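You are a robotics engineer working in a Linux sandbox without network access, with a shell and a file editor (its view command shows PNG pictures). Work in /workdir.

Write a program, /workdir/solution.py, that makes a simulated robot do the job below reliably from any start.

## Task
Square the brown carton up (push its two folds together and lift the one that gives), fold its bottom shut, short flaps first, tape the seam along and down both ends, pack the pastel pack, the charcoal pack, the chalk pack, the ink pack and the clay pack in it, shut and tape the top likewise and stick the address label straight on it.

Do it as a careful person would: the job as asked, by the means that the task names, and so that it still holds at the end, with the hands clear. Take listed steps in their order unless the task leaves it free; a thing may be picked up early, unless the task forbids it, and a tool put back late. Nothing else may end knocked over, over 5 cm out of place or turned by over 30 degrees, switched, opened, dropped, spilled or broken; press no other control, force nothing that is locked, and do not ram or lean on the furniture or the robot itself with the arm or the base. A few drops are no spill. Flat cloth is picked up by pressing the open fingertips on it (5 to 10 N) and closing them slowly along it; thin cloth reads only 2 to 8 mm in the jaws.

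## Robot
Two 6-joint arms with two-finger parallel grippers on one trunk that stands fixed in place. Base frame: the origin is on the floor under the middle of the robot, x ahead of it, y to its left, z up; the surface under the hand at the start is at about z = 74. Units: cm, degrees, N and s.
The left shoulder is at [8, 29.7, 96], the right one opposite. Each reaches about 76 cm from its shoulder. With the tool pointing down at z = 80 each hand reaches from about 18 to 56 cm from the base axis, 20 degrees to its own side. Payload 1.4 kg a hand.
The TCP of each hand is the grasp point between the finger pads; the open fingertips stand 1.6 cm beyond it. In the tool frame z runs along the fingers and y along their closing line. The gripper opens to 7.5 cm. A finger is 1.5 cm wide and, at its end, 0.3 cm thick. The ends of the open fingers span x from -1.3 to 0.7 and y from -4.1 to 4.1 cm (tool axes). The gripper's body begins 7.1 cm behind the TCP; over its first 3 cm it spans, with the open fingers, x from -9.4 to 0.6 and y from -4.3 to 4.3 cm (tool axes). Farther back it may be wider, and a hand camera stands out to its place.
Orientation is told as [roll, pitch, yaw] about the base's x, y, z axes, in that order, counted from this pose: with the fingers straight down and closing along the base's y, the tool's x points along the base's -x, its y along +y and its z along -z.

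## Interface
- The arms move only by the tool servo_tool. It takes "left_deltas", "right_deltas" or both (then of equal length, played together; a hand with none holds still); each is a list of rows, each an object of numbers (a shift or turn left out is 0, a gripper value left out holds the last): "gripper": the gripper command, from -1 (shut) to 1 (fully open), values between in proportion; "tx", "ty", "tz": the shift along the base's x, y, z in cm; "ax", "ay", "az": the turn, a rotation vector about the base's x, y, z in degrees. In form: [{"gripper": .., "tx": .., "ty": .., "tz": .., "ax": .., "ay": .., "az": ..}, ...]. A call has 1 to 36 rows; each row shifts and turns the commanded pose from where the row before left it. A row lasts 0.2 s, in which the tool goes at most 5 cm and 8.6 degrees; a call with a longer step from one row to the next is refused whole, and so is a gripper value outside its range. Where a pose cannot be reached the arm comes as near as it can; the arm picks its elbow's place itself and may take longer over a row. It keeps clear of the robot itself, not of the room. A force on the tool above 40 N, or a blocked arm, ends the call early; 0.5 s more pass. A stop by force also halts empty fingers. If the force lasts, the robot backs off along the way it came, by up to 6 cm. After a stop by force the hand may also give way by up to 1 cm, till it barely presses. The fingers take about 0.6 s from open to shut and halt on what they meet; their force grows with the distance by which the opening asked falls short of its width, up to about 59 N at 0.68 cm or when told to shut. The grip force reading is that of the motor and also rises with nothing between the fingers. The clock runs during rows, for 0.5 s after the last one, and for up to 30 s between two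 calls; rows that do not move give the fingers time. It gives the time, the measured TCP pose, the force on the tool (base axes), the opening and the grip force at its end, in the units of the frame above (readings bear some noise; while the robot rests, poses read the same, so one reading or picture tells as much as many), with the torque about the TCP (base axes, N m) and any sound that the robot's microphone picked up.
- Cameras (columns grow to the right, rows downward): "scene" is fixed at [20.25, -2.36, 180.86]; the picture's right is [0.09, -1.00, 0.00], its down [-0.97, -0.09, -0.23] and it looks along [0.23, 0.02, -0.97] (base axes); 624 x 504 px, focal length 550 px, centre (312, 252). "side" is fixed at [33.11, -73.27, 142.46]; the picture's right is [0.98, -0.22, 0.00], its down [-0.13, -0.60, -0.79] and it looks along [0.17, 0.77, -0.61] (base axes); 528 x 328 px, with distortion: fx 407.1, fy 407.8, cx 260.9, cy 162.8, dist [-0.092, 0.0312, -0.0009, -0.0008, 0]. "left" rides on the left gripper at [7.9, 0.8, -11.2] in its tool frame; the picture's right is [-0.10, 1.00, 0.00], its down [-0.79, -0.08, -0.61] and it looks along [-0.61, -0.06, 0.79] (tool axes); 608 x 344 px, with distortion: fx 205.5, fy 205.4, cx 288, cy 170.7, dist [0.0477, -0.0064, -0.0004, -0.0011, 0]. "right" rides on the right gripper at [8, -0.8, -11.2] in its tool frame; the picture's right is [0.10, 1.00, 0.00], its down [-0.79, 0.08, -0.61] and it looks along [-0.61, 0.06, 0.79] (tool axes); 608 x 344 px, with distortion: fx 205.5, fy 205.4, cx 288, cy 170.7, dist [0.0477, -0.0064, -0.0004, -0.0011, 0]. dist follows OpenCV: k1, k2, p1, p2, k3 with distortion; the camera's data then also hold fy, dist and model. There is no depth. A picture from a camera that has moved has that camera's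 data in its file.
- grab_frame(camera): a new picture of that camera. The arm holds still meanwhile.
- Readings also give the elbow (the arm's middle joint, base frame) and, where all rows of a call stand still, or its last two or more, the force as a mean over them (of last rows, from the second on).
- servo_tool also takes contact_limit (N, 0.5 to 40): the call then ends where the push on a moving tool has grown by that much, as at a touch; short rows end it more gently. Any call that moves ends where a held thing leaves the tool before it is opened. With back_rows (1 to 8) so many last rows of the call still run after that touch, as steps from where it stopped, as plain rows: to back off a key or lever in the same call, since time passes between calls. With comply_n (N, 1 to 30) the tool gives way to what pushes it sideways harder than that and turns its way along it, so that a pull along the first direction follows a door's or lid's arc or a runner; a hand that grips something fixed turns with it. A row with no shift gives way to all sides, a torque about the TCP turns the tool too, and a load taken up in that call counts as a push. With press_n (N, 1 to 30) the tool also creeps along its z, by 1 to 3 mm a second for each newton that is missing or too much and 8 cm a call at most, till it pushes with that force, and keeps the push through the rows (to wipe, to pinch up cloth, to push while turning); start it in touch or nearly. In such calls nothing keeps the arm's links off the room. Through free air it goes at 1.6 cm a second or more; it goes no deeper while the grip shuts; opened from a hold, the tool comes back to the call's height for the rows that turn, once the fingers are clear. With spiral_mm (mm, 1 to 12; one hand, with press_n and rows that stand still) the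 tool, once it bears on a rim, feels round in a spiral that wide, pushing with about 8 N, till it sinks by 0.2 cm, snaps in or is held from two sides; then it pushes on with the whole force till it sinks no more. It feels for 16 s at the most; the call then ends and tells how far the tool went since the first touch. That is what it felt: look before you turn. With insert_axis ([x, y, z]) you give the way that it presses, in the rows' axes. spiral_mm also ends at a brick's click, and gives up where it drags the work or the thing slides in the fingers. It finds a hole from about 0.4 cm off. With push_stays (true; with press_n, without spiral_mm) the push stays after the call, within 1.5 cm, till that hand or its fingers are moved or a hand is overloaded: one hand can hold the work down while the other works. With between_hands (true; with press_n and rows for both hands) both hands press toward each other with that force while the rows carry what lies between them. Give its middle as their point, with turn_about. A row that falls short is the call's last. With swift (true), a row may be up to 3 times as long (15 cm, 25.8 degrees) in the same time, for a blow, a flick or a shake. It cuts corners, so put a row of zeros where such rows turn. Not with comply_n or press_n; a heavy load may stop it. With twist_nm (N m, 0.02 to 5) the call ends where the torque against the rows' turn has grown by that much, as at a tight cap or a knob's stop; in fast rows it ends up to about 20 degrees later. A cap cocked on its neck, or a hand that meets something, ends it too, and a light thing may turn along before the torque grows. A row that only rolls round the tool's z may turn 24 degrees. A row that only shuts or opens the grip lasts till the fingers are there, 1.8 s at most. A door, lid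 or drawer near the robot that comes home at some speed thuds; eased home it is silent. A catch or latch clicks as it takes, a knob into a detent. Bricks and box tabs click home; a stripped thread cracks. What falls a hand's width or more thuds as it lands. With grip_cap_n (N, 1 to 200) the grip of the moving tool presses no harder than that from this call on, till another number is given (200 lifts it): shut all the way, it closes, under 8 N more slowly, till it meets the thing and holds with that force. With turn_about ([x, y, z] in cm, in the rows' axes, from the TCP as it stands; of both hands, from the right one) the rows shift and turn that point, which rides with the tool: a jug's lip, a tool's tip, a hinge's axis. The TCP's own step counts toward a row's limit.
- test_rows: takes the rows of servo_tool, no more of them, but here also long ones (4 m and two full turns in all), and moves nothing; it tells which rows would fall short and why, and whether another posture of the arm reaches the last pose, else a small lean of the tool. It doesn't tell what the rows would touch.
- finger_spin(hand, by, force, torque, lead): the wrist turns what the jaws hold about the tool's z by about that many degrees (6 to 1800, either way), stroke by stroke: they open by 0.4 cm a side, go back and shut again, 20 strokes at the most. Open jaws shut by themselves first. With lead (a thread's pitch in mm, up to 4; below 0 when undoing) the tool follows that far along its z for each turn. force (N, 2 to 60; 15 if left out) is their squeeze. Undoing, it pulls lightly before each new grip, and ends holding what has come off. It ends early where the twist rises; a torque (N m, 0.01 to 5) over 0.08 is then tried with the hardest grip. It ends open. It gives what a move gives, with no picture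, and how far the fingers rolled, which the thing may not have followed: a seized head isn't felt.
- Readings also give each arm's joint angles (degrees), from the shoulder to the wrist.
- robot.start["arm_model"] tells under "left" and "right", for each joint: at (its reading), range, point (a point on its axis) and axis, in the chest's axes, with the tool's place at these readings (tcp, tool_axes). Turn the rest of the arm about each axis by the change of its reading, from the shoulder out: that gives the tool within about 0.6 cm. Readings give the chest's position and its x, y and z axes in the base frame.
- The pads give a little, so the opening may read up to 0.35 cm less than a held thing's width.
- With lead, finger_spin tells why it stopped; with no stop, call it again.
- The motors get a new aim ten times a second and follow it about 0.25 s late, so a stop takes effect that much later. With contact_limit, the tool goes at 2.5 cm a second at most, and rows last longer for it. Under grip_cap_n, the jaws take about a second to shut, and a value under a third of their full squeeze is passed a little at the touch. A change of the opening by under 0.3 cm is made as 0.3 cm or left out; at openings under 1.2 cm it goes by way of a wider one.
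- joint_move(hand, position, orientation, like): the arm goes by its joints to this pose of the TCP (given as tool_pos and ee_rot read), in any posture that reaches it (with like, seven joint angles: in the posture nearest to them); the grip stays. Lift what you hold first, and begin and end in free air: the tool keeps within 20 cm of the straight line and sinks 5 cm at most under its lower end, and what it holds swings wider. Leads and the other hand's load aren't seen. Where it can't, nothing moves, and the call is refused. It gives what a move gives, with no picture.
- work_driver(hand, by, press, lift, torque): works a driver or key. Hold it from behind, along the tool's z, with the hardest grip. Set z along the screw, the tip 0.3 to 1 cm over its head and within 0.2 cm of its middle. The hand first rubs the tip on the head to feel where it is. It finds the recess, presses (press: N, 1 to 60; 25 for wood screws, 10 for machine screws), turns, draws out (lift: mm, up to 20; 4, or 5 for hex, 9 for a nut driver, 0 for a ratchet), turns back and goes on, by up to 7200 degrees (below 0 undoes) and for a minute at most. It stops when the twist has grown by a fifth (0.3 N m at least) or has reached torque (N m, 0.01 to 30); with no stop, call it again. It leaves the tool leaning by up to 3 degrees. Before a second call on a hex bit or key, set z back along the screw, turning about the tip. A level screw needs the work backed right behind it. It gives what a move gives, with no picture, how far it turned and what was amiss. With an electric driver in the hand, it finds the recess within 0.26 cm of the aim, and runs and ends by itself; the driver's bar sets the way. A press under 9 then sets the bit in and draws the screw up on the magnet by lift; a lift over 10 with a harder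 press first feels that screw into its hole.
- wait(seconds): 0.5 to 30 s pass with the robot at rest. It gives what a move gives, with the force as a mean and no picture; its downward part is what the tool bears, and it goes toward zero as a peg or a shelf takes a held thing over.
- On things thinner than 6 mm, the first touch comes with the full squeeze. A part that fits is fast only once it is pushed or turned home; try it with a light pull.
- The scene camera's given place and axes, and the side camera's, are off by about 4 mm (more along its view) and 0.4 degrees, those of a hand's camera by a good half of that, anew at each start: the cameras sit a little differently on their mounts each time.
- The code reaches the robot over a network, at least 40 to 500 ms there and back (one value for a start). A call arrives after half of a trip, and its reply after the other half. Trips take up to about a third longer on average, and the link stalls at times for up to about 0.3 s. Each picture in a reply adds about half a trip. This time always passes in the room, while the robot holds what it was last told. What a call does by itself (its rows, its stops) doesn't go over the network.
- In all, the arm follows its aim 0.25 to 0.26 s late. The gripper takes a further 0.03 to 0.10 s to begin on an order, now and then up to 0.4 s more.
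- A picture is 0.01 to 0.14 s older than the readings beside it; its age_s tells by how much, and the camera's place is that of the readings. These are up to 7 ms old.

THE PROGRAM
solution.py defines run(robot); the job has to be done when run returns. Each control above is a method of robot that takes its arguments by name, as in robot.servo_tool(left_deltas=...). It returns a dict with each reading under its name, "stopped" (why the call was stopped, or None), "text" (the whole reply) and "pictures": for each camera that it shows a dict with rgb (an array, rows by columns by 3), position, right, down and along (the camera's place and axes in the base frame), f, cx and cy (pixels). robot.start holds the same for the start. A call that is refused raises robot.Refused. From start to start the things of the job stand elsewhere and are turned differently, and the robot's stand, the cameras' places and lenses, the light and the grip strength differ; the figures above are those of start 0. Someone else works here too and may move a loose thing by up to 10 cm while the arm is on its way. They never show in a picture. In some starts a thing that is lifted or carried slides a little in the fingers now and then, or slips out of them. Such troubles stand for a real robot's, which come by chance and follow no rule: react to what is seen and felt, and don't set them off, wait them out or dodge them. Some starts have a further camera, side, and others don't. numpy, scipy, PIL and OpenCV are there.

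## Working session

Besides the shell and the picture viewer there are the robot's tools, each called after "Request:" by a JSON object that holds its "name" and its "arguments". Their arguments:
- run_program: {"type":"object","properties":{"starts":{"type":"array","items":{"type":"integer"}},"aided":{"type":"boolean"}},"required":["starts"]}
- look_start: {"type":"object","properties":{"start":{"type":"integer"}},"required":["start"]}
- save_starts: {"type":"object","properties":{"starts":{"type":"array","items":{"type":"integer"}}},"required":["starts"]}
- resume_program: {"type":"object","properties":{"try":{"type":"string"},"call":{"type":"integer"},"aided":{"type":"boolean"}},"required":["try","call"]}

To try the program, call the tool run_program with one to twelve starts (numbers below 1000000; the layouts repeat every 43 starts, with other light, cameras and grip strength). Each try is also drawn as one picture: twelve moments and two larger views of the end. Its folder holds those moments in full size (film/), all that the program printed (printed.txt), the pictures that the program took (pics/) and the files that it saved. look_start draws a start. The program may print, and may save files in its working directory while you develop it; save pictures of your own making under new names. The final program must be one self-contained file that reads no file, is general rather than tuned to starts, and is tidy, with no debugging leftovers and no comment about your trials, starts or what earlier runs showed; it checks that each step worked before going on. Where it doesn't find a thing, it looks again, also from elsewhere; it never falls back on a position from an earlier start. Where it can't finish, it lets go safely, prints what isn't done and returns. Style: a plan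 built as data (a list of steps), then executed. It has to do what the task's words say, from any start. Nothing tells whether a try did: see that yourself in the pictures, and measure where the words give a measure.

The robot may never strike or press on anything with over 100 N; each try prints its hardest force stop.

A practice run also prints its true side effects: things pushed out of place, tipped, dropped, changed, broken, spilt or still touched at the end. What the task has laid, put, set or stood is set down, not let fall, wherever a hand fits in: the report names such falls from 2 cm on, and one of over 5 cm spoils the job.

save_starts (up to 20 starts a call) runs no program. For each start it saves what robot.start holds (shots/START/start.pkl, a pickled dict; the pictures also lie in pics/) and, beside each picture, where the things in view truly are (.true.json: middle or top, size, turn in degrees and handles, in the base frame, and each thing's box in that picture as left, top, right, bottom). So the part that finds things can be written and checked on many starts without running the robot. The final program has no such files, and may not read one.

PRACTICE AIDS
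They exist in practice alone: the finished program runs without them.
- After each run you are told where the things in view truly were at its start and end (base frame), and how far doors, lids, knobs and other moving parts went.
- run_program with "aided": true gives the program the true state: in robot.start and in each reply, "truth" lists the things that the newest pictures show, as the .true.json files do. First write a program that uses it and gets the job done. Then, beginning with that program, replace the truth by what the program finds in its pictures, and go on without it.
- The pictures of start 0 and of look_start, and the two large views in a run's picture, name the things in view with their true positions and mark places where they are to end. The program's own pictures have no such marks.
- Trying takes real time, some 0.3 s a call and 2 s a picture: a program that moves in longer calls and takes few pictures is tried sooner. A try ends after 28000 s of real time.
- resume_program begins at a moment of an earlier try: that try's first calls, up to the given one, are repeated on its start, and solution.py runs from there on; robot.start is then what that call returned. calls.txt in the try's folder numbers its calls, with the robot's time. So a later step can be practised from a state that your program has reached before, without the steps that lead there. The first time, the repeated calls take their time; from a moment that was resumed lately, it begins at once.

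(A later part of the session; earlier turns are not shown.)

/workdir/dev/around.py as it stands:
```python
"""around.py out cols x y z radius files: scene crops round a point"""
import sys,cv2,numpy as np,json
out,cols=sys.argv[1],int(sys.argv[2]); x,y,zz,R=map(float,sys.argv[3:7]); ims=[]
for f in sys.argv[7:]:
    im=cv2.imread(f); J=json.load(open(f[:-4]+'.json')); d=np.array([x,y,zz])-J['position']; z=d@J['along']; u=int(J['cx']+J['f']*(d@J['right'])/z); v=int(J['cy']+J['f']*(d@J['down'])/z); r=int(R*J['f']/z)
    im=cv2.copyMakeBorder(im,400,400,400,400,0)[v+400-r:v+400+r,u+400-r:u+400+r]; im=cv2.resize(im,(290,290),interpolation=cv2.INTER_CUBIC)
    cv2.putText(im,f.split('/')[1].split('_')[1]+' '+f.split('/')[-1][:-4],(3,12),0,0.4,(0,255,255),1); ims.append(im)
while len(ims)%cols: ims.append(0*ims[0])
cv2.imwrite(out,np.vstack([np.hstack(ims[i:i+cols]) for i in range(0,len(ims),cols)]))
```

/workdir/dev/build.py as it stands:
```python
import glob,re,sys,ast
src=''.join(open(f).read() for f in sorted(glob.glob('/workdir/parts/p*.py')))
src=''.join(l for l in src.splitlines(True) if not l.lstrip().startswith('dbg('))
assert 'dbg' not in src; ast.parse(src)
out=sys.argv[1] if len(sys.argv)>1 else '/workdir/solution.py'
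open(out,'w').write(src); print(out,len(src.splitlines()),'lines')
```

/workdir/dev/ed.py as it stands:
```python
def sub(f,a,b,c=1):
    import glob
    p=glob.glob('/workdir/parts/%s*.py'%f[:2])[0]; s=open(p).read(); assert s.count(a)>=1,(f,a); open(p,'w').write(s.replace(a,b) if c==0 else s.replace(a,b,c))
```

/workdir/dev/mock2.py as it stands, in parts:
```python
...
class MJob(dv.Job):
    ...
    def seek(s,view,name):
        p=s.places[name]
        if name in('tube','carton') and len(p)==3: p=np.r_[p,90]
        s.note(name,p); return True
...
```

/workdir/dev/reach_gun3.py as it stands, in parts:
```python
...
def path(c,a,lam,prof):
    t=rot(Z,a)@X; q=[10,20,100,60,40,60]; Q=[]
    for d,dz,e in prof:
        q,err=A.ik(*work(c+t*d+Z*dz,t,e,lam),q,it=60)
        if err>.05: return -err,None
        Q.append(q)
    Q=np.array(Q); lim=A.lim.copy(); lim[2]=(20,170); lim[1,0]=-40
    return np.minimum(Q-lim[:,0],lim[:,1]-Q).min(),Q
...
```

View /workdir/v/m.png

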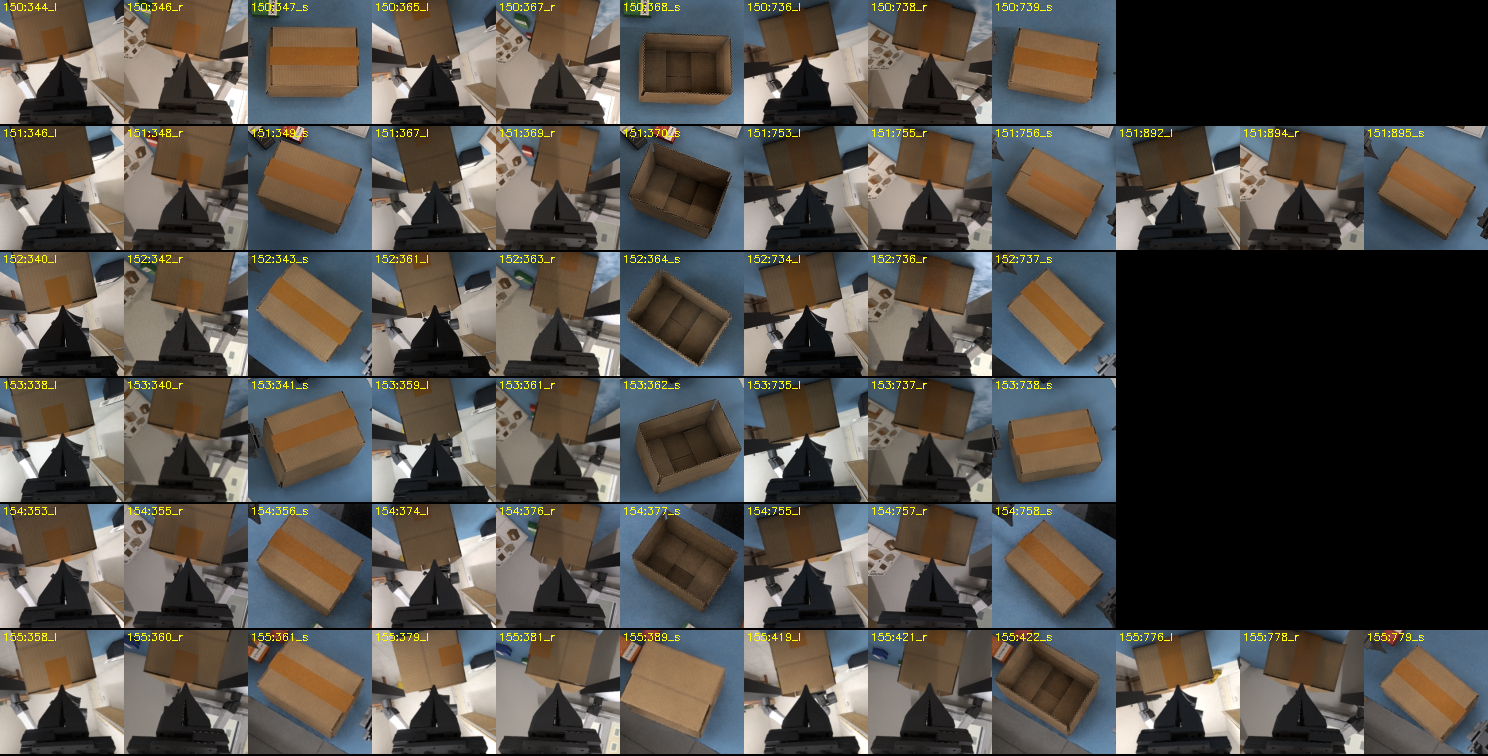

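View /workdir/v/m2.png

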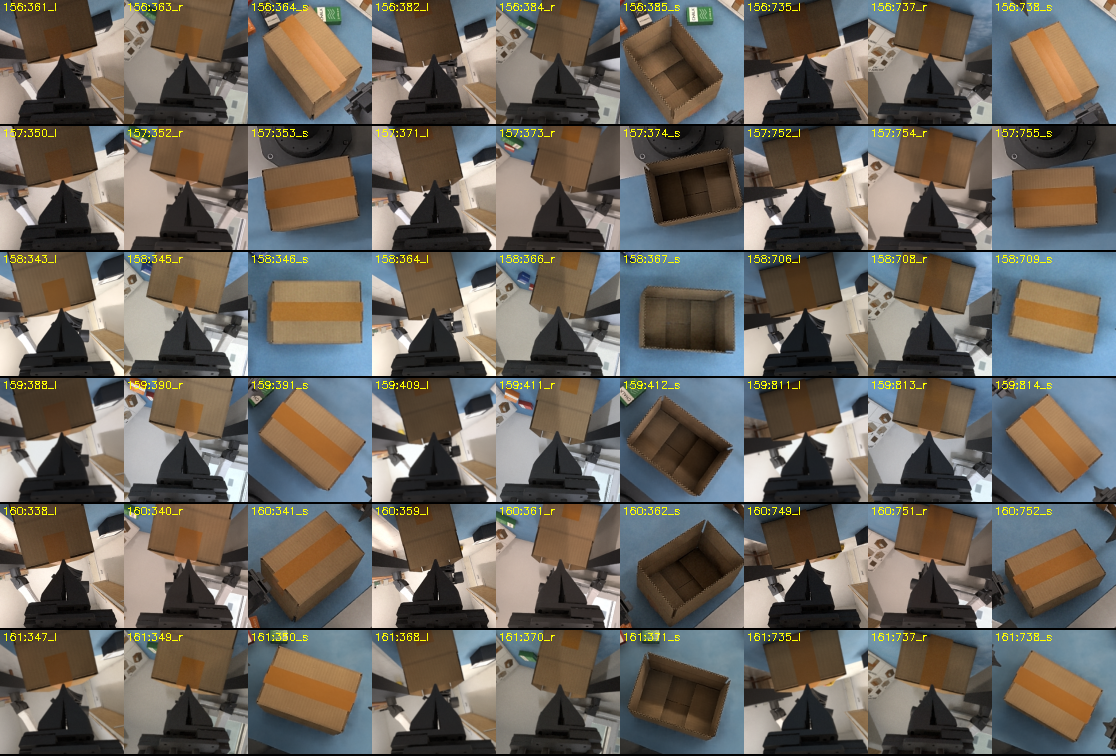

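```bash
cd /workdir/dev; export OMP_NUM_THREADS=1; cat > e.py <<'E'
from ed import sub
sub('p8','''    """Whether a pack is seen in the carton: by the scene camera, or else by its colour from above. Shaded card can pass for orange."""
''','''    """Whether a pack is seen in the carton: by the scene camera, or else by its colour from above.

    In the shade card can pass for orange, and orange for red: a small patch counts only once the table has been searched in vain.
    """
''')
sub('p8','''    if colour == "orange" and job.seek(view, name):''','''    if (colour == "orange" or place is None and job.failures) and job.seek(view, name):''')
sub('p8','''share * count > 450''','''share * count > 1150 - 230 * job.failures''')
E
python3 e.py; cd ..; F=""; for d in runs/159_start1{50,51,52,53,54,55,56,57,58,59,60,61}; do f=$(python3 - $d <<'E'
import sys,glob,os
L=sorted(glob.glob(sys.argv[1]+'/pics/*.png')); n=lambda f:int(os.path.basename(f).split('_')[0]); L.sort(key=n)
left=[f for f in L if f.endswith('left.png')]
a=max(zip(left,left[1:]),key=lambda p:(n(p[1])-n(p[0]))*(n(p[0])>400))[0]
print([f for f in L if n(f)>n(a) and 'scene' in f][2])
E
); F="$F $f"; done; python3 dev/around.py v/m.png 4 43 4 80 19 $F; python3 dev/build.py && python3 dev/lint.py solution.py; rm -rf parts_160; cp -r parts parts_160; cd dev; python3 mock2.py 3 | tail -2
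```

```text
/workdir/solution.py 2688 lines
unused const _
unused def run
unused attr back 29
longest line 140 over 140: 0
31 put the gun back 22 {}
3 f18 W[41  0] |29 lay_label:mr 0.8 t1019
```

View /workdir/v/m.png

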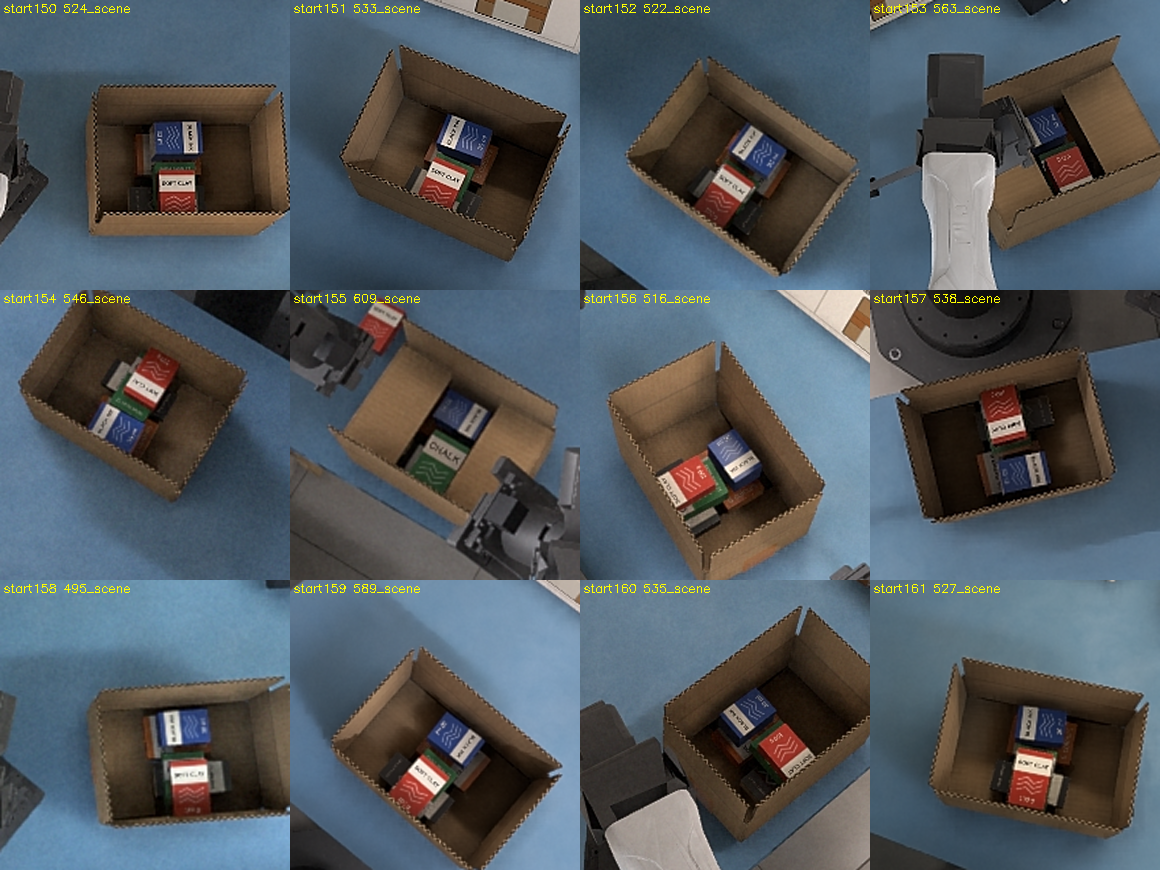

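Request:
{"name": "run_program", "arguments": {"starts": [155,162,163,164,165,166,167,168,169,170,171,172]}}

```text
start 155: the program ran to its end; ended at 1396 s after 825 calls; force stops 0; side effects: none; picture: runs/160_start155/film.png
truly, at the start (base frame, cm): brown carton middle [50.5, 5.5, 74.2], turned -90.0 degrees; pastel pack middle [45.6, 23.6, 75.2], turned -179.0 degrees; brown carton inside top [46.0, 5.5, 81.8], turned -90.0 degrees; charcoal pack middle [48.0, 34.6, 75.1], turned 123.0 degrees; chalk pack middle [60.2, 27.2, 75.4], turned -52.0 degrees; ink pack middle [71.6, 18.5, 76.0], turned -81.0 degrees; clay pack middle [72.4, 8.7, 75.2], turned -89.0 degrees; address label middle [73.8, -25.0, 81.5], turned -82.0 degrees; brown carton left bottom flap middle [42.0, 9.0, 74.8], turned to 0.0 degrees (shut 90.0, open 0.0); brown carton front bottom flap middle [41.6, 5.5, 74.2], turned to 0.0 degrees (shut 90.0, open 0.0); brown carton left wall middle [50.5, 9.0, 74.8], turned to 2.0 degrees (shut 90.0, open 0.0); red tape gun middle [51.1, -27.6, 76.9], turned 3.0 degrees; brown carton left top flap middle [59.0, 9.0, 74.8], turned to 0.0 degrees (shut 90.0, open 0.0); yellow t-shirt middle [58.1, -52.9, 77.2], its own corners (two of the hem, then the upper outer ends) [[58.9, -64.4, 74.2], [61.4, -50.5, 74.1], [53.4, -51.8, 74.1], [60.9, -56.8, 76.3]], the middle of its top edge [57.0, -60.9, 77.8], 20% lying open; brown carton front top flap middle [59.4, 5.5, 74.2], turned to 0.0 degrees (shut 90.0, open 0.0); brown carton back bottom flap middle [41.6, -9.5, 75.1], turned to 0.0 degrees (shut 90.0, open 0.0)
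truly, at the end (base frame, cm): brown carton middle [34.3, 1.1, 79.2], turned 78.0 degrees; pastel pack middle [45.0, -0.9, 75.9], turned 173.0 degrees; brown carton inside top [41.8, -0.6, 74.8], turned 78.0 degrees; charcoal pack middle [39.0, -1.0, 75.8], turned -13.0 degrees; chalk pack middle [39.1, 0.0, 78.4], turned -101.0 degrees; ink pack middle [45.7, -0.5, 79.1], turned 171.0 degrees; clay pack middle [37.9, 0.2, 80.9], turned -103.0 degrees; address label middle [38.5, -0.1, 84.5], turned -13.0 degrees; brown carton front top flap middle [38.0, 0.3, 84.3], turned to 90.7 degrees (shut 90.0, open 0.0); brown carton right top flap middle [43.4, 6.7, 83.3], turned to 99.0 degrees (shut 90.0, open 0.0); brown carton left top flap middle [40.2, -7.8, 83.5], turned to 96.6 degrees (shut 90.0, open 0.0); brown carton front bottom flap middle [38.0, 0.3, 74.2], turned to 90.0 degrees (shut 90.0, open 0.0); brown carton right wall middle [44.2, 10.4, 79.2], turned to 90.0 degrees (shut 90.0, open 0.0); brown carton back top flap middle [45.6, -1.4, 84.3], turned to 90.7 degrees (shut 90.0, open 0.0); brown carton right bottom flap middle [43.4, 6.6, 74.5], turned to 89.7 degrees (shut 90.0, open 0.0); brown carton left wall middle [39.4, -11.5, 79.2], turned to 90.0 degrees (shut 90.0, open 0.0)
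truly, parts that move: brown carton left bottom flap turns from 90 (shut) to 0 (open) degrees: 0 at the start, 0 to 166.6 on the way, 89.7 at the end; brown carton front bottom flap turns from 90 (shut) to 0 (open) degrees: 0 at the start, -13.6 to 90.9 on the way, 90 at the end; brown carton left wall turns from 90 (shut) to 0 (open) degrees: 2 at the start, 2 to 135 on the way, 90 at the end; brown carton left top flap turns from 90 (shut) to 0 (open) degrees: 0 at the start, -4.5 to 160.2 on the way, 96.6 at the end; brown carton front top flap turns from 90 (shut) to 0 (open) degrees: 0 at the start, -1.9 to 90.9 on the way, 90.7 at the end; brown carton back bottom flap turns from 90 (shut) to 0 (open) degrees: 0 at the start, -2 to 90.8 on the way, 90 at the end; brown carton right bottom flap turns from 90 (shut) to 0 (open) degrees: -0 at the start, -1 to 157.6 on the way, 89.7 at the end; brown carton right wall turns from 90 (shut) to 0 (open) degrees: 2 at the start, 2 to 94.2 on the way, 90 at the end
Could not pack the clay pack: the move was stopped: stopped in row 7 (left hand): the held thing left the tool; the commanded pose is now the measured one
The carton is packed, taped and labelled.

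start 162: the program ran to its end; ended at 1454 s after 787 calls; force stops 0; side effects: none; picture: runs/160_start162/film.png
truly, at the start (base frame, cm): brown carton middle [45.7, 9.4, 74.2], turned -87.0 degrees; pastel pack middle [47.9, 31.4, 75.2], turned -123.0 degrees; brown carton inside top [41.2, 9.1, 81.8], turned -87.0 degrees; charcoal pack middle [35.6, 31.7, 75.1], turned 169.0 degrees; chalk pack middle [63.8, 10.4, 75.4], turned 27.0 degrees; ink pack middle [44.9, 42.2, 76.0], turned 73.0 degrees; clay pack middle [64.4, 23.0, 75.2], turned 26.0 degrees; address label middle [68.4, -13.7, 81.5], turned -78.0 degrees; brown carton back bottom flap middle [37.5, -6.1, 75.1], turned to 0.0 degrees (shut 90.0, open 0.0); brown carton right bottom flap middle [38.1, -9.5, 74.4], turned to -0.0 degrees (shut 90.0, open 0.0); brown carton front bottom flap middle [36.8, 8.9, 74.2], turned to 0.0 degrees (shut 90.0, open 0.0); brown carton left bottom flap middle [37.0, 12.4, 74.8], turned to 0.0 degrees (shut 90.0, open 0.0); brown carton back wall middle [46.4, -5.6, 75.1], turned to 178.0 degrees (shut 90.0, open 0.0); brown carton right wall middle [46.6, -9.1, 74.4], turned to 2.0 degrees (shut 90.0, open 0.0); brown carton left wall middle [45.5, 12.9, 74.8], turned to 2.0 degrees (shut 90.0, open 0.0); brown carton back top flap middle [55.3, -5.2, 75.1], turned to 0.0 degrees (shut 90.0, open 0.0)
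truly, at the end (base frame, cm): brown carton middle [32.4, 0.4, 79.2], turned 80.0 degrees; address label middle [37.5, 0.2, 84.5], turned -9.0 degrees; brown carton front top flap middle [36.1, -0.2, 84.3], turned to 90.6 degrees (shut 90.0, open 0.0); brown carton right top flap middle [41.2, 6.5, 83.7], turned to 93.7 degrees (shut 90.0, open 0.0); brown carton right wall middle [41.8, 10.3, 79.2], turned to 88.9 degrees (shut 90.0, open 0.0); brown carton front bottom flap middle [36.1, -0.2, 74.2], turned to 90.0 degrees (shut 90.0, open 0.0); brown carton left top flap middle [38.7, -8.0, 83.3], turned to 99.0 degrees (shut 90.0, open 0.0); brown carton back top flap middle [43.8, -1.2, 84.3], turned to 90.4 degrees (shut 90.0, open 0.0); brown carton right bottom flap middle [41.2, 6.5, 74.5], turned to 89.7 degrees (shut 90.0, open 0.0); brown carton left wall middle [38.1, -11.8, 79.2], turned to 88.9 degrees (shut 90.0, open 0.0); brown carton back bottom flap middle [43.8, -1.2, 74.2], turned to 90.0 degrees (shut 90.0, open 0.0); yellow t-shirt middle [48.1, -47.9, 77.2], its own corners (two of the hem, then the upper outer ends) [[48.9, -59.4, 74.2], [51.4, -45.5, 74.1], [43.4, -46.8, 74.1], [50.9, -51.8, 76.3]], the middle of its top edge [47.0, -55.9, 77.8], 20% lying open; brown carton back wall middle [47.5, -1.9, 79.2], turned to 91.1 degrees (shut 90.0, open 0.0)
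truly, parts that move: brown carton back bottom flap turns from 90 (shut) to 0 (open) degrees: 0 at the start, -0.2 to 90.5 on the way, 90 at the end; brown carton right bottom flap turns from 90 (shut) to 0 (open) degrees: -0 at the start, -0.3 to 159.3 on the way, 89.7 at the end; brown carton front bottom flap turns from 90 (shut) to 0 (open) degrees: 0 at the start, -14 to 90.5 on the way, 90 at the end; brown carton left bottom flap turns from 90 (shut) to 0 (open) degrees: 0 at the start, 0 to 153.5 on the way, 89.7 at the end; brown carton back wall turns from 90 (shut) to 0 (open) degrees: 178 at the start, 45 to 178 on the way, 91.1 at the end; brown carton right wall turns from 90 (shut) to 0 (open) degrees: 2 at the start, 2 to 99 on the way, 88.9 at the end; brown carton left wall turns from 90 (shut) to 0 (open) degrees: 2 at the start, 2 to 135 on the way, 88.9 at the end; brown carton back top flap turns from 90 (shut) to 0 (open) degrees: 0 at the start, -1.6 to 90.6 on the way, 90.4 at the end
The carton is packed, taped and labelled.

start 163: the program ran to its end; ended at 1373 s after 777 calls; force stops 0; side effects: none; picture: runs/160_start163/film.png
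truly, at the start (base frame, cm): brown carton middle [38.6, 10.0, 74.2], turned -90.0 degrees; pastel pack middle [26.9, 27.9, 75.2], turned 39.0 degrees; brown carton inside top [34.1, 10.0, 81.8], turned -90.0 degrees; charcoal pack middle [32.5, 42.5, 75.1], turned 150.0 degrees; chalk pack middle [41.9, 33.1, 75.4], turned -165.0 degrees; ink pack middle [22.4, 38.5, 76.0], turned 116.0 degrees; clay pack middle [53.6, 36.6, 75.2], turned 45.0 degrees; address label middle [59.0, -16.4, 81.5], turned -79.0 degrees; brown carton back bottom flap middle [29.6, -5.0, 75.1], turned to 0.0 degrees (shut 90.0, open 0.0); brown carton front bottom flap middle [29.7, 10.0, 74.2], turned to 0.0 degrees (shut 90.0, open 0.0); brown carton left bottom flap middle [30.1, 13.5, 74.8], turned to 0.0 degrees (shut 90.0, open 0.0); brown carton back wall middle [38.5, -5.0, 75.1], turned to 178.0 degrees (shut 90.0, open 0.0); brown carton left wall middle [38.6, 13.5, 74.8], turned to 2.0 degrees (shut 90.0, open 0.0); brown carton back top flap middle [47.4, -5.1, 75.1], turned to 0.0 degrees (shut 90.0, open 0.0); brown carton front top flap middle [47.5, 9.9, 74.2], turned to 0.0 degrees (shut 90.0, open 0.0); brown carton left top flap middle [47.1, 13.4, 74.8], turned to 0.0 degrees (shut 90.0, open 0.0)
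truly, at the end (base frame, cm): brown carton middle [34.0, 2.1, 79.2], turned 78.0 degrees; pastel pack middle [44.4, 0.1, 75.9], turned -11.0 degrees; chalk pack middle [38.2, 1.1, 78.4], turned -101.0 degrees; ink pack middle [45.3, -0.8, 79.1], turned -12.0 degrees; clay pack middle [37.6, 1.4, 81.0], turned 78.0 degrees; address label middle [39.0, 1.2, 84.5], turned -14.0 degrees; brown carton front top flap middle [37.7, 1.3, 84.3], turned to 90.7 degrees (shut 90.0, open 0.0); brown carton right top flap middle [43.0, 7.7, 83.3], turned to 98.5 degrees (shut 90.0, open 0.0); brown carton left top flap middle [40.0, -6.8, 83.5], turned to 95.8 degrees (shut 90.0, open 0.0); brown carton front bottom flap middle [37.7, 1.3, 74.2], turned to 90.0 degrees (shut 90.0, open 0.0); yellow t-shirt middle [43.1, -47.9, 77.2], its own corners (two of the hem, then the upper outer ends) [[43.9, -59.4, 74.2], [46.4, -45.5, 74.1], [38.4, -46.8, 74.1], [45.9, -51.8, 76.3]], the middle of its top edge [42.0, -55.9, 77.8], 20% lying open; brown carton right wall middle [43.9, 11.4, 79.2], turned to 90.2 degrees (shut 90.0, open 0.0); brown carton back top flap middle [45.3, -0.4, 84.3], turned to 90.6 degrees (shut 90.0, open 0.0); brown carton right bottom flap middle [43.0, 7.6, 74.5], turned to 89.7 degrees (shut 90.0, open 0.0); brown carton left wall middle [39.1, -10.5, 79.2], turned to 90.2 degrees (shut 90.0, open 0.0); red tape gun middle [36.0, -23.2, 76.9], turned 4.0 degrees
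truly, parts that move: brown carton back bottom flap turns from 90 (shut) to 0 (open) degrees: 0 at the start, -1.2 to 90.8 on the way, 90 at the end; brown carton front bottom flap turns from 90 (shut) to 0 (open) degrees: 0 at the start, -11.4 to 90.9 on the way, 90 at the end; brown carton left bottom flap turns from 90 (shut) to 0 (open) degrees: 0 at the start, -1.8 to 164.7 on the way, 89.8 at the end; brown carton back wall turns from 90 (shut) to 0 (open) degrees: 178 at the start, 45 to 178 on the way, 89.8 at the end; brown carton left wall turns from 90 (shut) to 0 (open) degrees: 2 at the start, 2 to 135 on the way, 90.2 at the end; brown carton back top flap turns from 90 (shut) to 0 (open) degrees: 0 at the start, -2.1 to 90.8 on the way, 90.6 at the end; brown carton front top flap turns from 90 (shut) to 0 (open) degrees: 0 at the start, -1.3 to 90.8 on the way, 90.7 at the end; brown carton left top flap turns from 90 (shut) to 0 (open) degrees: 0 at the start, -6.4 to 158.5 on the way, 95.8 at the end
The carton is packed, taped and labelled.

start 164: the program ran to its end; ended at 1648 s after 861 calls; force stops 0; side effects: none; picture: runs/160_start164/film.png
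truly, at the start (base frame, cm): brown carton middle [35.5, 5.5, 74.2], turned -90.0 degrees; pastel pack middle [38.4, 23.1, 75.2], turned 158.0 degrees; brown carton inside top [31.0, 5.5, 81.8], turned -90.0 degrees; charcoal pack middle [29.0, 35.0, 75.1], turned -93.0 degrees; chalk pack middle [58.2, 10.1, 75.4], turned -117.0 degrees; ink pack middle [41.7, 38.7, 76.0], turned -110.0 degrees; clay pack middle [57.5, 1.4, 75.2], turned -103.0 degrees; address label middle [59.5, -21.0, 81.5], turned -90.0 degrees; red tape gun middle [37.4, -29.6, 76.9], turned 2.0 degrees; brown carton left wall middle [35.5, 9.0, 74.8], turned to 2.0 degrees (shut 90.0, open 0.0); brown carton left bottom flap middle [27.0, 9.0, 74.8], turned to 0.0 degrees (shut 90.0, open 0.0); yellow t-shirt middle [43.1, -52.8, 77.2], its own corners (two of the hem, then the upper outer ends) [[43.9, -64.4, 74.2], [46.4, -50.5, 74.1], [38.4, -51.8, 74.1], [45.9, -56.8, 76.3]], the middle of its top edge [42.1, -60.8, 77.8], 20% lying open; brown carton left top flap middle [44.0, 9.0, 74.8], turned to 0.0 degrees (shut 90.0, open 0.0); brown carton front bottom flap middle [26.6, 5.5, 74.2], turned to 0.0 degrees (shut 90.0, open 0.0); brown carton front top flap middle [44.4, 5.5, 74.2], turned to 0.0 degrees (shut 90.0, open 0.0); brown carton right bottom flap middle [27.0, -13.0, 74.4], turned to -0.0 degrees (shut 90.0, open 0.0)
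truly, at the end (base frame, cm): brown carton middle [32.8, 1.4, 79.2], turned 77.0 degrees; pastel pack middle [43.8, -0.7, 75.9], turned 168.0 degrees; brown carton inside top [40.3, -0.4, 74.8], turned 77.0 degrees; charcoal pack middle [37.6, -1.1, 75.7], turned 170.0 degrees; chalk pack middle [37.2, 0.8, 78.2], turned -103.0 degrees; ink pack middle [44.4, -1.4, 79.1], turned 166.0 degrees; clay pack middle [36.7, 1.0, 80.8], turned -102.0 degrees; address label middle [38.1, -0.5, 84.5], turned -13.0 degrees; brown carton front top flap middle [36.6, 0.5, 84.3], turned to 90.4 degrees (shut 90.0, open 0.0); brown carton right top flap middle [42.2, 7.0, 83.7], turned to 92.9 degrees (shut 90.0, open 0.0); brown carton left top flap middle [38.5, -7.3, 83.5], turned to 95.9 degrees (shut 90.0, open 0.0); brown carton front bottom flap middle [36.6, 0.5, 74.2], turned to 90.0 degrees (shut 90.0, open 0.0); brown carton right wall middle [43.0, 10.8, 79.2], turned to 87.4 degrees (shut 90.0, open 0.0); brown carton back top flap middle [44.2, -0.7, 84.3], turned to 90.3 degrees (shut 90.0, open 0.0); red tape gun middle [35.9, -30.1, 76.9], turned 4.0 degrees; yellow t-shirt middle [43.1, -52.8, 77.2], its own corners (two of the hem, then the upper outer ends) [[43.9, -64.4, 74.2], [46.4, -50.5, 74.1], [38.4, -51.8, 74.1], [45.9, -56.8, 76.3]], the middle of its top edge [42.1, -60.8, 77.8], 20% lying open
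truly, parts that move: brown carton left wall turns from 90 (shut) to 0 (open) degrees: 2 at the start, 2 to 135 on the way, 87.4 at the end; brown carton left bottom flap turns from 90 (shut) to 0 (open) degrees: 0 at the start, 0 to 166.5 on the way, 89.7 at the end; brown carton left top flap turns from 90 (shut) to 0 (open) degrees: 0 at the start, -5.4 to 162.6 on the way, 95.9 at the end; brown carton front bottom flap turns from 90 (shut) to 0 (open) degrees: 0 at the start, -15.3 to 90.5 on the way, 90 at the end; brown carton front top flap turns from 90 (shut) to 0 (open) degrees: 0 at the start, -0.6 to 90.5 on the way, 90.4 at the end; brown carton right bottom flap turns from 90 (shut) to 0 (open) degrees: -0 at the start, -2.2 to 166.7 on the way, 89.7 at the end; brown carton back bottom flap turns from 90 (shut) to 0 (open) degrees: 0 at the start, -1.4 to 90.6 on the way, 90 at the end; brown carton right wall turns from 90 (shut) to 0 (open) degrees: 2 at the start, 2 to 108 on the way, 87.4 at the end
Could not fold the top's right short flap: the right flap was held up
The carton is packed, taped and labelled.

start 165: the program ran to its end; ended at 1442 s after 830 calls; force stops 1, the hardest at 40 N; side effects: none; picture: runs/160_start165/film.png
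truly, at the start (base frame, cm): brown carton middle [35.5, 5.5, 74.2], turned -90.0 degrees; pastel pack middle [23.3, 30.4, 75.2], turned 78.0 degrees; brown carton inside top [31.0, 5.5, 81.8], turned -90.0 degrees; charcoal pack middle [34.6, 36.1, 75.1], turned -178.0 degrees; chalk pack middle [56.7, 0.3, 75.4], turned 99.0 degrees; ink pack middle [57.7, 35.4, 76.0], turned -19.0 degrees; clay pack middle [55.2, 18.1, 75.2], turned 46.0 degrees; address label middle [59.5, -21.0, 81.5], turned -90.0 degrees; red tape gun middle [37.4, -29.6, 76.9], turned 2.0 degrees; yellow t-shirt middle [43.1, -52.8, 77.2], its own corners (two of the hem, then the upper outer ends) [[43.9, -64.4, 74.2], [46.4, -50.5, 74.1], [38.4, -51.8, 74.1], [45.9, -56.8, 76.3]], the middle of its top edge [42.1, -60.8, 77.8], 20% lying open; brown carton left wall middle [35.5, 9.0, 74.8], turned to 2.0 degrees (shut 90.0, open 0.0); brown carton left bottom flap middle [27.0, 9.0, 74.8], turned to 0.0 degrees (shut 90.0, open 0.0); brown carton left top flap middle [44.0, 9.0, 74.8], turned to 0.0 degrees (shut 90.0, open 0.0); brown carton front bottom flap middle [26.6, 5.5, 74.2], turned to 0.0 degrees (shut 90.0, open 0.0); brown carton front top flap middle [44.4, 5.5, 74.2], turned to 0.0 degrees (shut 90.0, open 0.0); brown carton right bottom flap middle [27.0, -13.0, 74.4], turned to -0.0 degrees (shut 90.0, open 0.0)
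truly, at the end (base frame, cm): brown carton middle [34.0, 2.3, 79.2], turned 78.0 degrees; pastel pack middle [44.0, 0.2, 75.9], turned -12.0 degrees; brown carton inside top [41.5, 0.6, 74.8], turned 78.0 degrees; charcoal pack middle [37.8, 2.0, 75.8], turned -11.0 degrees; chalk pack middle [38.3, 1.6, 78.4], turned 78.0 degrees; ink pack middle [45.3, -0.2, 79.1], turned -14.0 degrees; clay pack middle [37.8, 1.7, 81.0], turned 78.0 degrees; address label middle [40.2, 1.0, 84.5], turned -13.0 degrees; brown carton front top flap middle [37.8, 1.4, 84.3], turned to 90.4 degrees (shut 90.0, open 0.0); brown carton right top flap middle [43.2, 7.9, 83.7], turned to 93.9 degrees (shut 90.0, open 0.0); brown carton left top flap middle [40.0, -6.5, 83.8], turned to 92.1 degrees (shut 90.0, open 0.0); brown carton front bottom flap middle [37.8, 1.4, 74.2], turned to 90.0 degrees (shut 90.0, open 0.0); brown carton right wall middle [44.0, 11.6, 79.2], turned to 89.2 degrees (shut 90.0, open 0.0); red tape gun middle [37.2, -30.1, 76.9], turned 4.0 degrees; brown carton back top flap middle [45.4, 0.0, 84.3], turned to 90.4 degrees (shut 90.0, open 0.0); yellow t-shirt middle [43.1, -52.8, 77.2], its own corners (two of the hem, then the upper outer ends) [[43.9, -64.4, 74.2], [46.4, -50.5, 74.1], [38.4, -51.8, 74.1], [45.9, -56.8, 76.3]], the middle of its top edge [42.1, -60.8, 77.8], 20% lying open
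truly, parts that move: brown carton left wall turns from 90 (shut) to 0 (open) degrees: 2 at the start, 2 to 135 on the way, 89.2 at the end; brown carton left bottom flap turns from 90 (shut) to 0 (open) degrees: 0 at the start, 0 to 165.5 on the way, 89.7 at the end; brown carton left top flap turns from 90 (shut) to 0 (open) degrees: 0 at the start, -1.2 to 152.1 on the way, 92.1 at the end; brown carton front bottom flap turns from 90 (shut) to 0 (open) degrees: 0 at the start, -16.4 to 90.8 on the way, 90 at the end; brown carton front top flap turns from 90 (shut) to 0 (open) degrees: 0 at the start, -1.4 to 90.6 on the way, 90.4 at the end; brown carton right bottom flap turns from 90 (shut) to 0 (open) degrees: -0 at the start, -1.8 to 157.6 on the way, 89.7 at the end; brown carton right wall turns from 90 (shut) to 0 (open) degrees: 2 at the start, 2 to 101.6 on the way, 89.2 at the end; brown carton back bottom flap turns from 90 (shut) to 0 (open) degrees: 0 at the start, -0.8 to 90.7 on the way, 90 at the end
The carton is packed, taped and labelled.

start 166: the program ran to its end; ended at 4317 s after 2373 calls; force stops 0; side effects: none; picture: runs/160_start166/film.png
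truly, at the start (base frame, cm): brown carton middle [28.1, 4.6, 74.2], turned -103.0 degrees; pastel pack middle [30.1, 26.7, 75.2], turned 35.0 degrees; brown carton inside top [23.7, 5.6, 81.8], turned -103.0 degrees; charcoal pack middle [23.5, 39.4, 75.1], turned -71.0 degrees; chalk pack middle [46.7, -1.7, 75.4], turned 155.0 degrees; ink pack middle [43.7, 35.7, 76.0], turned -133.0 degrees; clay pack middle [44.8, 25.8, 75.2], turned 62.0 degrees; address label middle [58.0, -21.0, 81.5], turned -73.0 degrees; red tape gun middle [32.9, -31.7, 76.9], turned -7.0 degrees; yellow t-shirt middle [38.1, -52.9, 77.2], its own corners (two of the hem, then the upper outer ends) [[38.9, -64.4, 74.2], [41.4, -50.5, 74.1], [33.4, -51.8, 74.1], [40.9, -56.8, 76.3]], the middle of its top edge [37.0, -60.9, 77.8], 20% lying open; brown carton left bottom flap middle [20.5, 9.9, 74.8], turned to 0.0 degrees (shut 90.0, open 0.0); brown carton left wall middle [28.8, 8.0, 74.8], turned to 2.0 degrees (shut 90.0, open 0.0); brown carton right top flap middle [32.3, -15.3, 74.4], turned to -0.0 degrees (shut 90.0, open 0.0); brown carton right wall middle [24.0, -13.5, 74.4], turned to 2.0 degrees (shut 90.0, open 0.0); brown carton back top flap middle [33.5, -12.0, 75.1], turned to 0.0 degrees (shut 90.0, open 0.0); brown carton left top flap middle [37.1, 6.2, 74.8], turned to 0.0 degrees (shut 90.0, open 0.0)
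truly, at the end (base frame, cm): brown carton middle [32.8, 1.1, 79.2], turned 77.0 degrees; pastel pack middle [43.9, -0.2, 75.8], turned -12.0 degrees; brown carton inside top [40.3, -0.6, 74.8], turned 77.0 degrees; charcoal pack middle [37.9, 2.0, 75.7], turned 165.0 degrees; chalk pack middle [37.3, -0.6, 78.1], turned 79.0 degrees; ink pack middle [45.3, -2.7, 78.9], turned 166.0 degrees; clay pack middle [36.4, -0.4, 80.7], turned 79.0 degrees; address label middle [40.1, 0.4, 84.5], turned -12.0 degrees; brown carton front top flap middle [36.5, 0.3, 84.3], turned to 90.2 degrees (shut 90.0, open 0.0); brown carton right top flap middle [42.2, 6.9, 83.4], turned to 98.4 degrees (shut 90.0, open 0.0); yellow t-shirt middle [38.1, -52.9, 77.2], its own corners (two of the hem, then the upper outer ends) [[38.9, -64.4, 74.2], [41.4, -50.5, 74.1], [33.4, -51.8, 74.1], [40.9, -56.8, 76.3]], the middle of its top edge [37.0, -60.9, 77.8], 20% lying open; red tape gun middle [31.8, -31.6, 76.9], turned -8.0 degrees; brown carton left top flap middle [38.5, -7.4, 83.8], turned to 91.6 degrees (shut 90.0, open 0.0); brown carton front bottom flap middle [36.5, 0.3, 74.2], turned to 90.0 degrees (shut 90.0, open 0.0); brown carton right wall middle [42.9, 10.6, 79.2], turned to 87.4 degrees (shut 90.0, open 0.0); brown carton back top flap middle [44.2, -0.8, 84.3], turned to 90.4 degrees (shut 90.0, open 0.0)
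truly, parts that move: brown carton left bottom flap turns from 90 (shut) to 0 (open) degrees: 0 at the start, -1.2 to 167.3 on the way, 90 at the end; brown carton left wall turns from 90 (shut) to 0 (open) degrees: 2 at the start, 2 to 135 on the way, 87.4 at the end; brown carton right top flap turns from 90 (shut) to 0 (open) degrees: -0 at the start, -1.4 to 167.4 on the way, 98.4 at the end; brown carton right wall turns from 90 (shut) to 0 (open) degrees: 2 at the start, 2 to 104.5 on the way, 87.4 at the end; brown carton back top flap turns from 90 (shut) to 0 (open) degrees: 0 at the start, -2.8 to 90.5 on the way, 90.4 at the end; brown carton left top flap turns from 90 (shut) to 0 (open) degrees: 0 at the start, -5.2 to 154.7 on the way, 91.6 at the end; brown carton front bottom flap turns from 90 (shut) to 0 (open) degrees: 0 at the start, -17.5 to 90.5 on the way, 90 at the end; brown carton back bottom flap turns from 90 (shut) to 0 (open) degrees: 0 at the start, -12.7 to 90.6 on the way, 90 at the end
Could not fold the bottom's left short flap: the fingers missed the flap
Could not check the bottom's tape: the tape does not cover the seam
Could not check the bottom's tape: the tape does not cover the seam
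Could not check the bottom's tape: the tape does not cover the seam
Could not check the bottom's tape: the tape does not cover the seam
Could not check the bottom's tape: the tape does not cover the seam
Could not check the bottom's tape: the tape does not cover the seam
Could not check the top's tape: the tape does not cover the seam
Could not check the top's tape: the tape does not cover the seam
Could not check the top's tape: the tape does not cover the seam
Could not check the top's tape: the tape does not cover the seam
Could not check the top's tape: the tape does not cover the seam
Could not check the top's tape: the tape does not cover the seam
Not done: check the bottom's tape; check the top's tape

start 167: the program ran to its end; ended at 1510 s after 789 calls; force stops 0; side effects: none; picture: runs/160_start167/film.png
truly, at the start (base frame, cm): brown carton middle [38.9, 4.4, 74.2], turned -79.0 degrees; pastel pack middle [35.6, 24.8, 75.2], turned 19.0 degrees; brown carton inside top [34.5, 3.5, 81.8], turned -79.0 degrees; charcoal pack middle [40.5, 37.0, 75.1], turned 23.0 degrees; chalk pack middle [59.4, 13.6, 75.4], turned 10.0 degrees; ink pack middle [52.5, 38.0, 76.0], turned 62.0 degrees; clay pack middle [53.3, 26.1, 75.2], turned 20.0 degrees; address label middle [68.8, -22.7, 81.5], turned -79.0 degrees; brown carton left wall middle [38.2, 7.8, 74.8], turned to 2.0 degrees (shut 90.0, open 0.0); brown carton left bottom flap middle [29.8, 6.2, 74.8], turned to 0.0 degrees (shut 90.0, open 0.0); brown carton back bottom flap middle [33.1, -12.1, 75.1], turned to 0.0 degrees (shut 90.0, open 0.0); brown carton front bottom flap middle [30.2, 2.6, 74.2], turned to 0.0 degrees (shut 90.0, open 0.0); brown carton left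 top flap middle [46.5, 9.5, 74.8], turned to 0.0 degrees (shut 90.0, open 0.0); brown carton back wall middle [41.8, -10.3, 75.1], turned to 178.0 degrees (shut 90.0, open 0.0); brown carton front top flap middle [47.6, 6.2, 74.2], turned to 0.0 degrees (shut 90.0, open 0.0); brown carton back top flap middle [50.6, -8.5, 75.1], turned to 0.0 degrees (shut 90.0, open 0.0)
truly, at the end (base frame, cm): brown carton middle [33.0, 1.0, 79.2], turned 79.0 degrees; pastel pack middle [44.2, -0.7, 75.9], turned -11.0 degrees; brown carton inside top [40.6, -0.4, 74.8], turned 79.0 degrees; charcoal pack middle [37.6, -0.9, 75.8], turned -8.0 degrees; chalk pack middle [37.3, 0.3, 78.3], turned -100.0 degrees; ink pack middle [44.4, -0.8, 79.1], turned -10.0 degrees; clay pack middle [36.8, 0.6, 80.9], turned -101.0 degrees; address label middle [38.5, 0.6, 84.5], turned -12.0 degrees; brown carton front top flap middle [36.8, 0.3, 84.3], turned to 90.4 degrees (shut 90.0, open 0.0); brown carton right top flap middle [42.1, 7.0, 83.7], turned to 93.1 degrees (shut 90.0, open 0.0); brown carton left top flap middle [39.1, -7.4, 83.7], turned to 93.3 degrees (shut 90.0, open 0.0); brown carton front bottom flap middle [36.8, 0.3, 74.2], turned to 90.0 degrees (shut 90.0, open 0.0); brown carton right wall middle [42.7, 10.8, 79.2], turned to 88.3 degrees (shut 90.0, open 0.0); brown carton back top flap middle [44.4, -0.8, 84.3], turned to 90.3 degrees (shut 90.0, open 0.0); brown carton right bottom flap middle [42.1, 7.0, 74.5], turned to 89.7 degrees (shut 90.0, open 0.0); brown carton left wall middle [38.5, -11.2, 79.2], turned to 88.3 degrees (shut 90.0, open 0.0)
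truly, parts that move: brown carton left wall turns from 90 (shut) to 0 (open) degrees: 2 at the start, 2 to 135 on the way, 88.3 at the end; brown carton left bottom flap turns from 90 (shut) to 0 (open) degrees: 0 at the start, 0 to 165.5 on the way, 89.7 at the end; brown carton back bottom flap turns from 90 (shut) to 0 (open) degrees: 0 at the start, -1.8 to 90.7 on the way, 90 at the end; brown carton front bottom flap turns from 90 (shut) to 0 (open) degrees: 0 at the start, -15.4 to 90.7 on the way, 90 at the end; brown carton left top flap turns from 90 (shut) to 0 (open) degrees: 0 at the start, -1.3 to 158.4 on the way, 93.3 at the end; brown carton back wall turns from 90 (shut) to 0 (open) degrees: 178 at the start, 45 to 178 on the way, 91.7 at the end; brown carton front top flap turns from 90 (shut) to 0 (open) degrees: 0 at the start, -1.2 to 90.5 on the way, 90.4 at the end; brown carton back top flap turns from 90 (shut) to 0 (open) degrees: 0 at the start, -1 to 90.5 on the way, 90.3 at the end
Could not pack the pastel pack: the move was stopped: stopped in row 3 (left hand): the held thing left the tool; the commanded pose is now the measured one
The carton is packed, taped and labelled.

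start 168: the program ran to its end; ended at 1695 s after 866 calls; force stops 0; side effects: none; picture: runs/160_start168/film.png
truly, at the start (base frame, cm): brown carton middle [33.1, 3.2, 74.2], turned -80.0 degrees; pastel pack middle [41.2, 25.9, 75.2], turned -178.0 degrees; brown carton inside top [28.7, 2.5, 81.8], turned -80.0 degrees; charcoal pack middle [30.7, 37.0, 75.1], turned 94.0 degrees; chalk pack middle [55.1, 13.7, 75.4], turned -60.0 degrees; ink pack middle [63.8, 33.4, 76.0], turned -92.0 degrees; clay pack middle [63.3, 2.4, 75.2], turned -76.0 degrees; address label middle [68.5, -21.7, 81.5], turned -100.0 degrees; brown carton front bottom flap middle [24.3, 1.7, 74.2], turned to 0.0 degrees (shut 90.0, open 0.0); brown carton left bottom flap middle [24.1, 5.3, 74.8], turned to 0.0 degrees (shut 90.0, open 0.0); brown carton back bottom flap middle [26.8, -13.0, 75.1], turned to 0.0 degrees (shut 90.0, open 0.0); brown carton left wall middle [32.5, 6.7, 74.8], turned to 2.0 degrees (shut 90.0, open 0.0); brown carton back wall middle [35.6, -11.6, 75.1], turned to 178.0 degrees (shut 90.0, open 0.0); brown carton right bottom flap middle [27.8, -16.4, 74.4], turned to -0.0 degrees (shut 90.0, open 0.0); brown carton right wall middle [36.2, -15.0, 74.4], turned to 2.0 degrees (shut 90.0, open 0.0); brown carton front top flap middle [41.8, 4.7, 74.2], turned to 0.0 degrees (shut 90.0, open 0.0)
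truly, at the end (base frame, cm): brown carton middle [32.6, 0.8, 79.2], turned 81.0 degrees; pastel pack middle [43.0, -1.3, 75.9], turned 172.0 degrees; brown carton inside top [40.1, -0.5, 74.8], turned 81.0 degrees; charcoal pack middle [36.8, -0.6, 75.8], turned -11.0 degrees; chalk pack middle [36.9, 0.6, 78.4], turned -99.0 degrees; ink pack middle [44.1, -0.8, 79.1], turned 176.0 degrees; clay pack middle [36.9, 0.1, 81.0], turned -100.0 degrees; address label middle [38.2, 0.1, 84.5], turned -11.0 degrees; brown carton front top flap middle [36.3, 0.2, 84.3], turned to 90.7 degrees (shut 90.0, open 0.0); brown carton right top flap middle [41.3, 6.8, 83.3], turned to 99.1 degrees (shut 90.0, open 0.0); brown carton right wall middle [41.9, 10.5, 79.2], turned to 90.4 degrees (shut 90.0, open 0.0); brown carton front bottom flap middle [36.3, 0.2, 74.2], turned to 90.0 degrees (shut 90.0, open 0.0); brown carton left top flap middle [39.0, -7.8, 83.5], turned to 95.5 degrees (shut 90.0, open 0.0); brown carton back top flap middle [43.9, -1.2, 84.3], turned to 90.6 degrees (shut 90.0, open 0.0); brown carton right bottom flap middle [41.3, 6.8, 74.5], turned to 89.7 degrees (shut 90.0, open 0.0); brown carton left wall middle [38.4, -11.6, 79.2], turned to 90.4 degrees (shut 90.0, open 0.0)
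truly, parts that move: brown carton front bottom flap turns from 90 (shut) to 0 (open) degrees: 0 at the start, -16 to 91 on the way, 90 at the end; brown carton left bottom flap turns from 90 (shut) to 0 (open) degrees: 0 at the start, 0 to 164.6 on the way, 89.7 at the end; brown carton back bottom flap turns from 90 (shut) to 0 (open) degrees: 0 at the start, -2 to 90.8 on the way, 90 at the end; brown carton left wall turns from 90 (shut) to 0 (open) degrees: 2 at the start, 2 to 135 on the way, 90.4 at the end; brown carton back wall turns from 90 (shut) to 0 (open) degrees: 178 at the start, 45 to 178 on the way, 89.6 at the end; brown carton right bottom flap turns from 90 (shut) to 0 (open) degrees: -0 at the start, -1.9 to 167.3 on the way, 89.7 at the end; brown carton right wall turns from 90 (shut) to 0 (open) degrees: 2 at the start, 2 to 135 on the way, 90.4 at the end; brown carton front top flap turns from 90 (shut) to 0 (open) degrees: 0 at the start, -0.9 to 90.9 on the way, 90.7 at the end
Could not pack the pastel pack: the move was stopped: stopped in row 7 (left hand): the held thing left the tool; the commanded pose is now the measured one
Could not fold the top's left short flap: the left flap was held up
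The carton is packed, taped and labelled.

start 169: the program ran to its end; ended at 1174 s after 526 calls; force stops 0; side effects: none; picture: runs/160_start169/film.png
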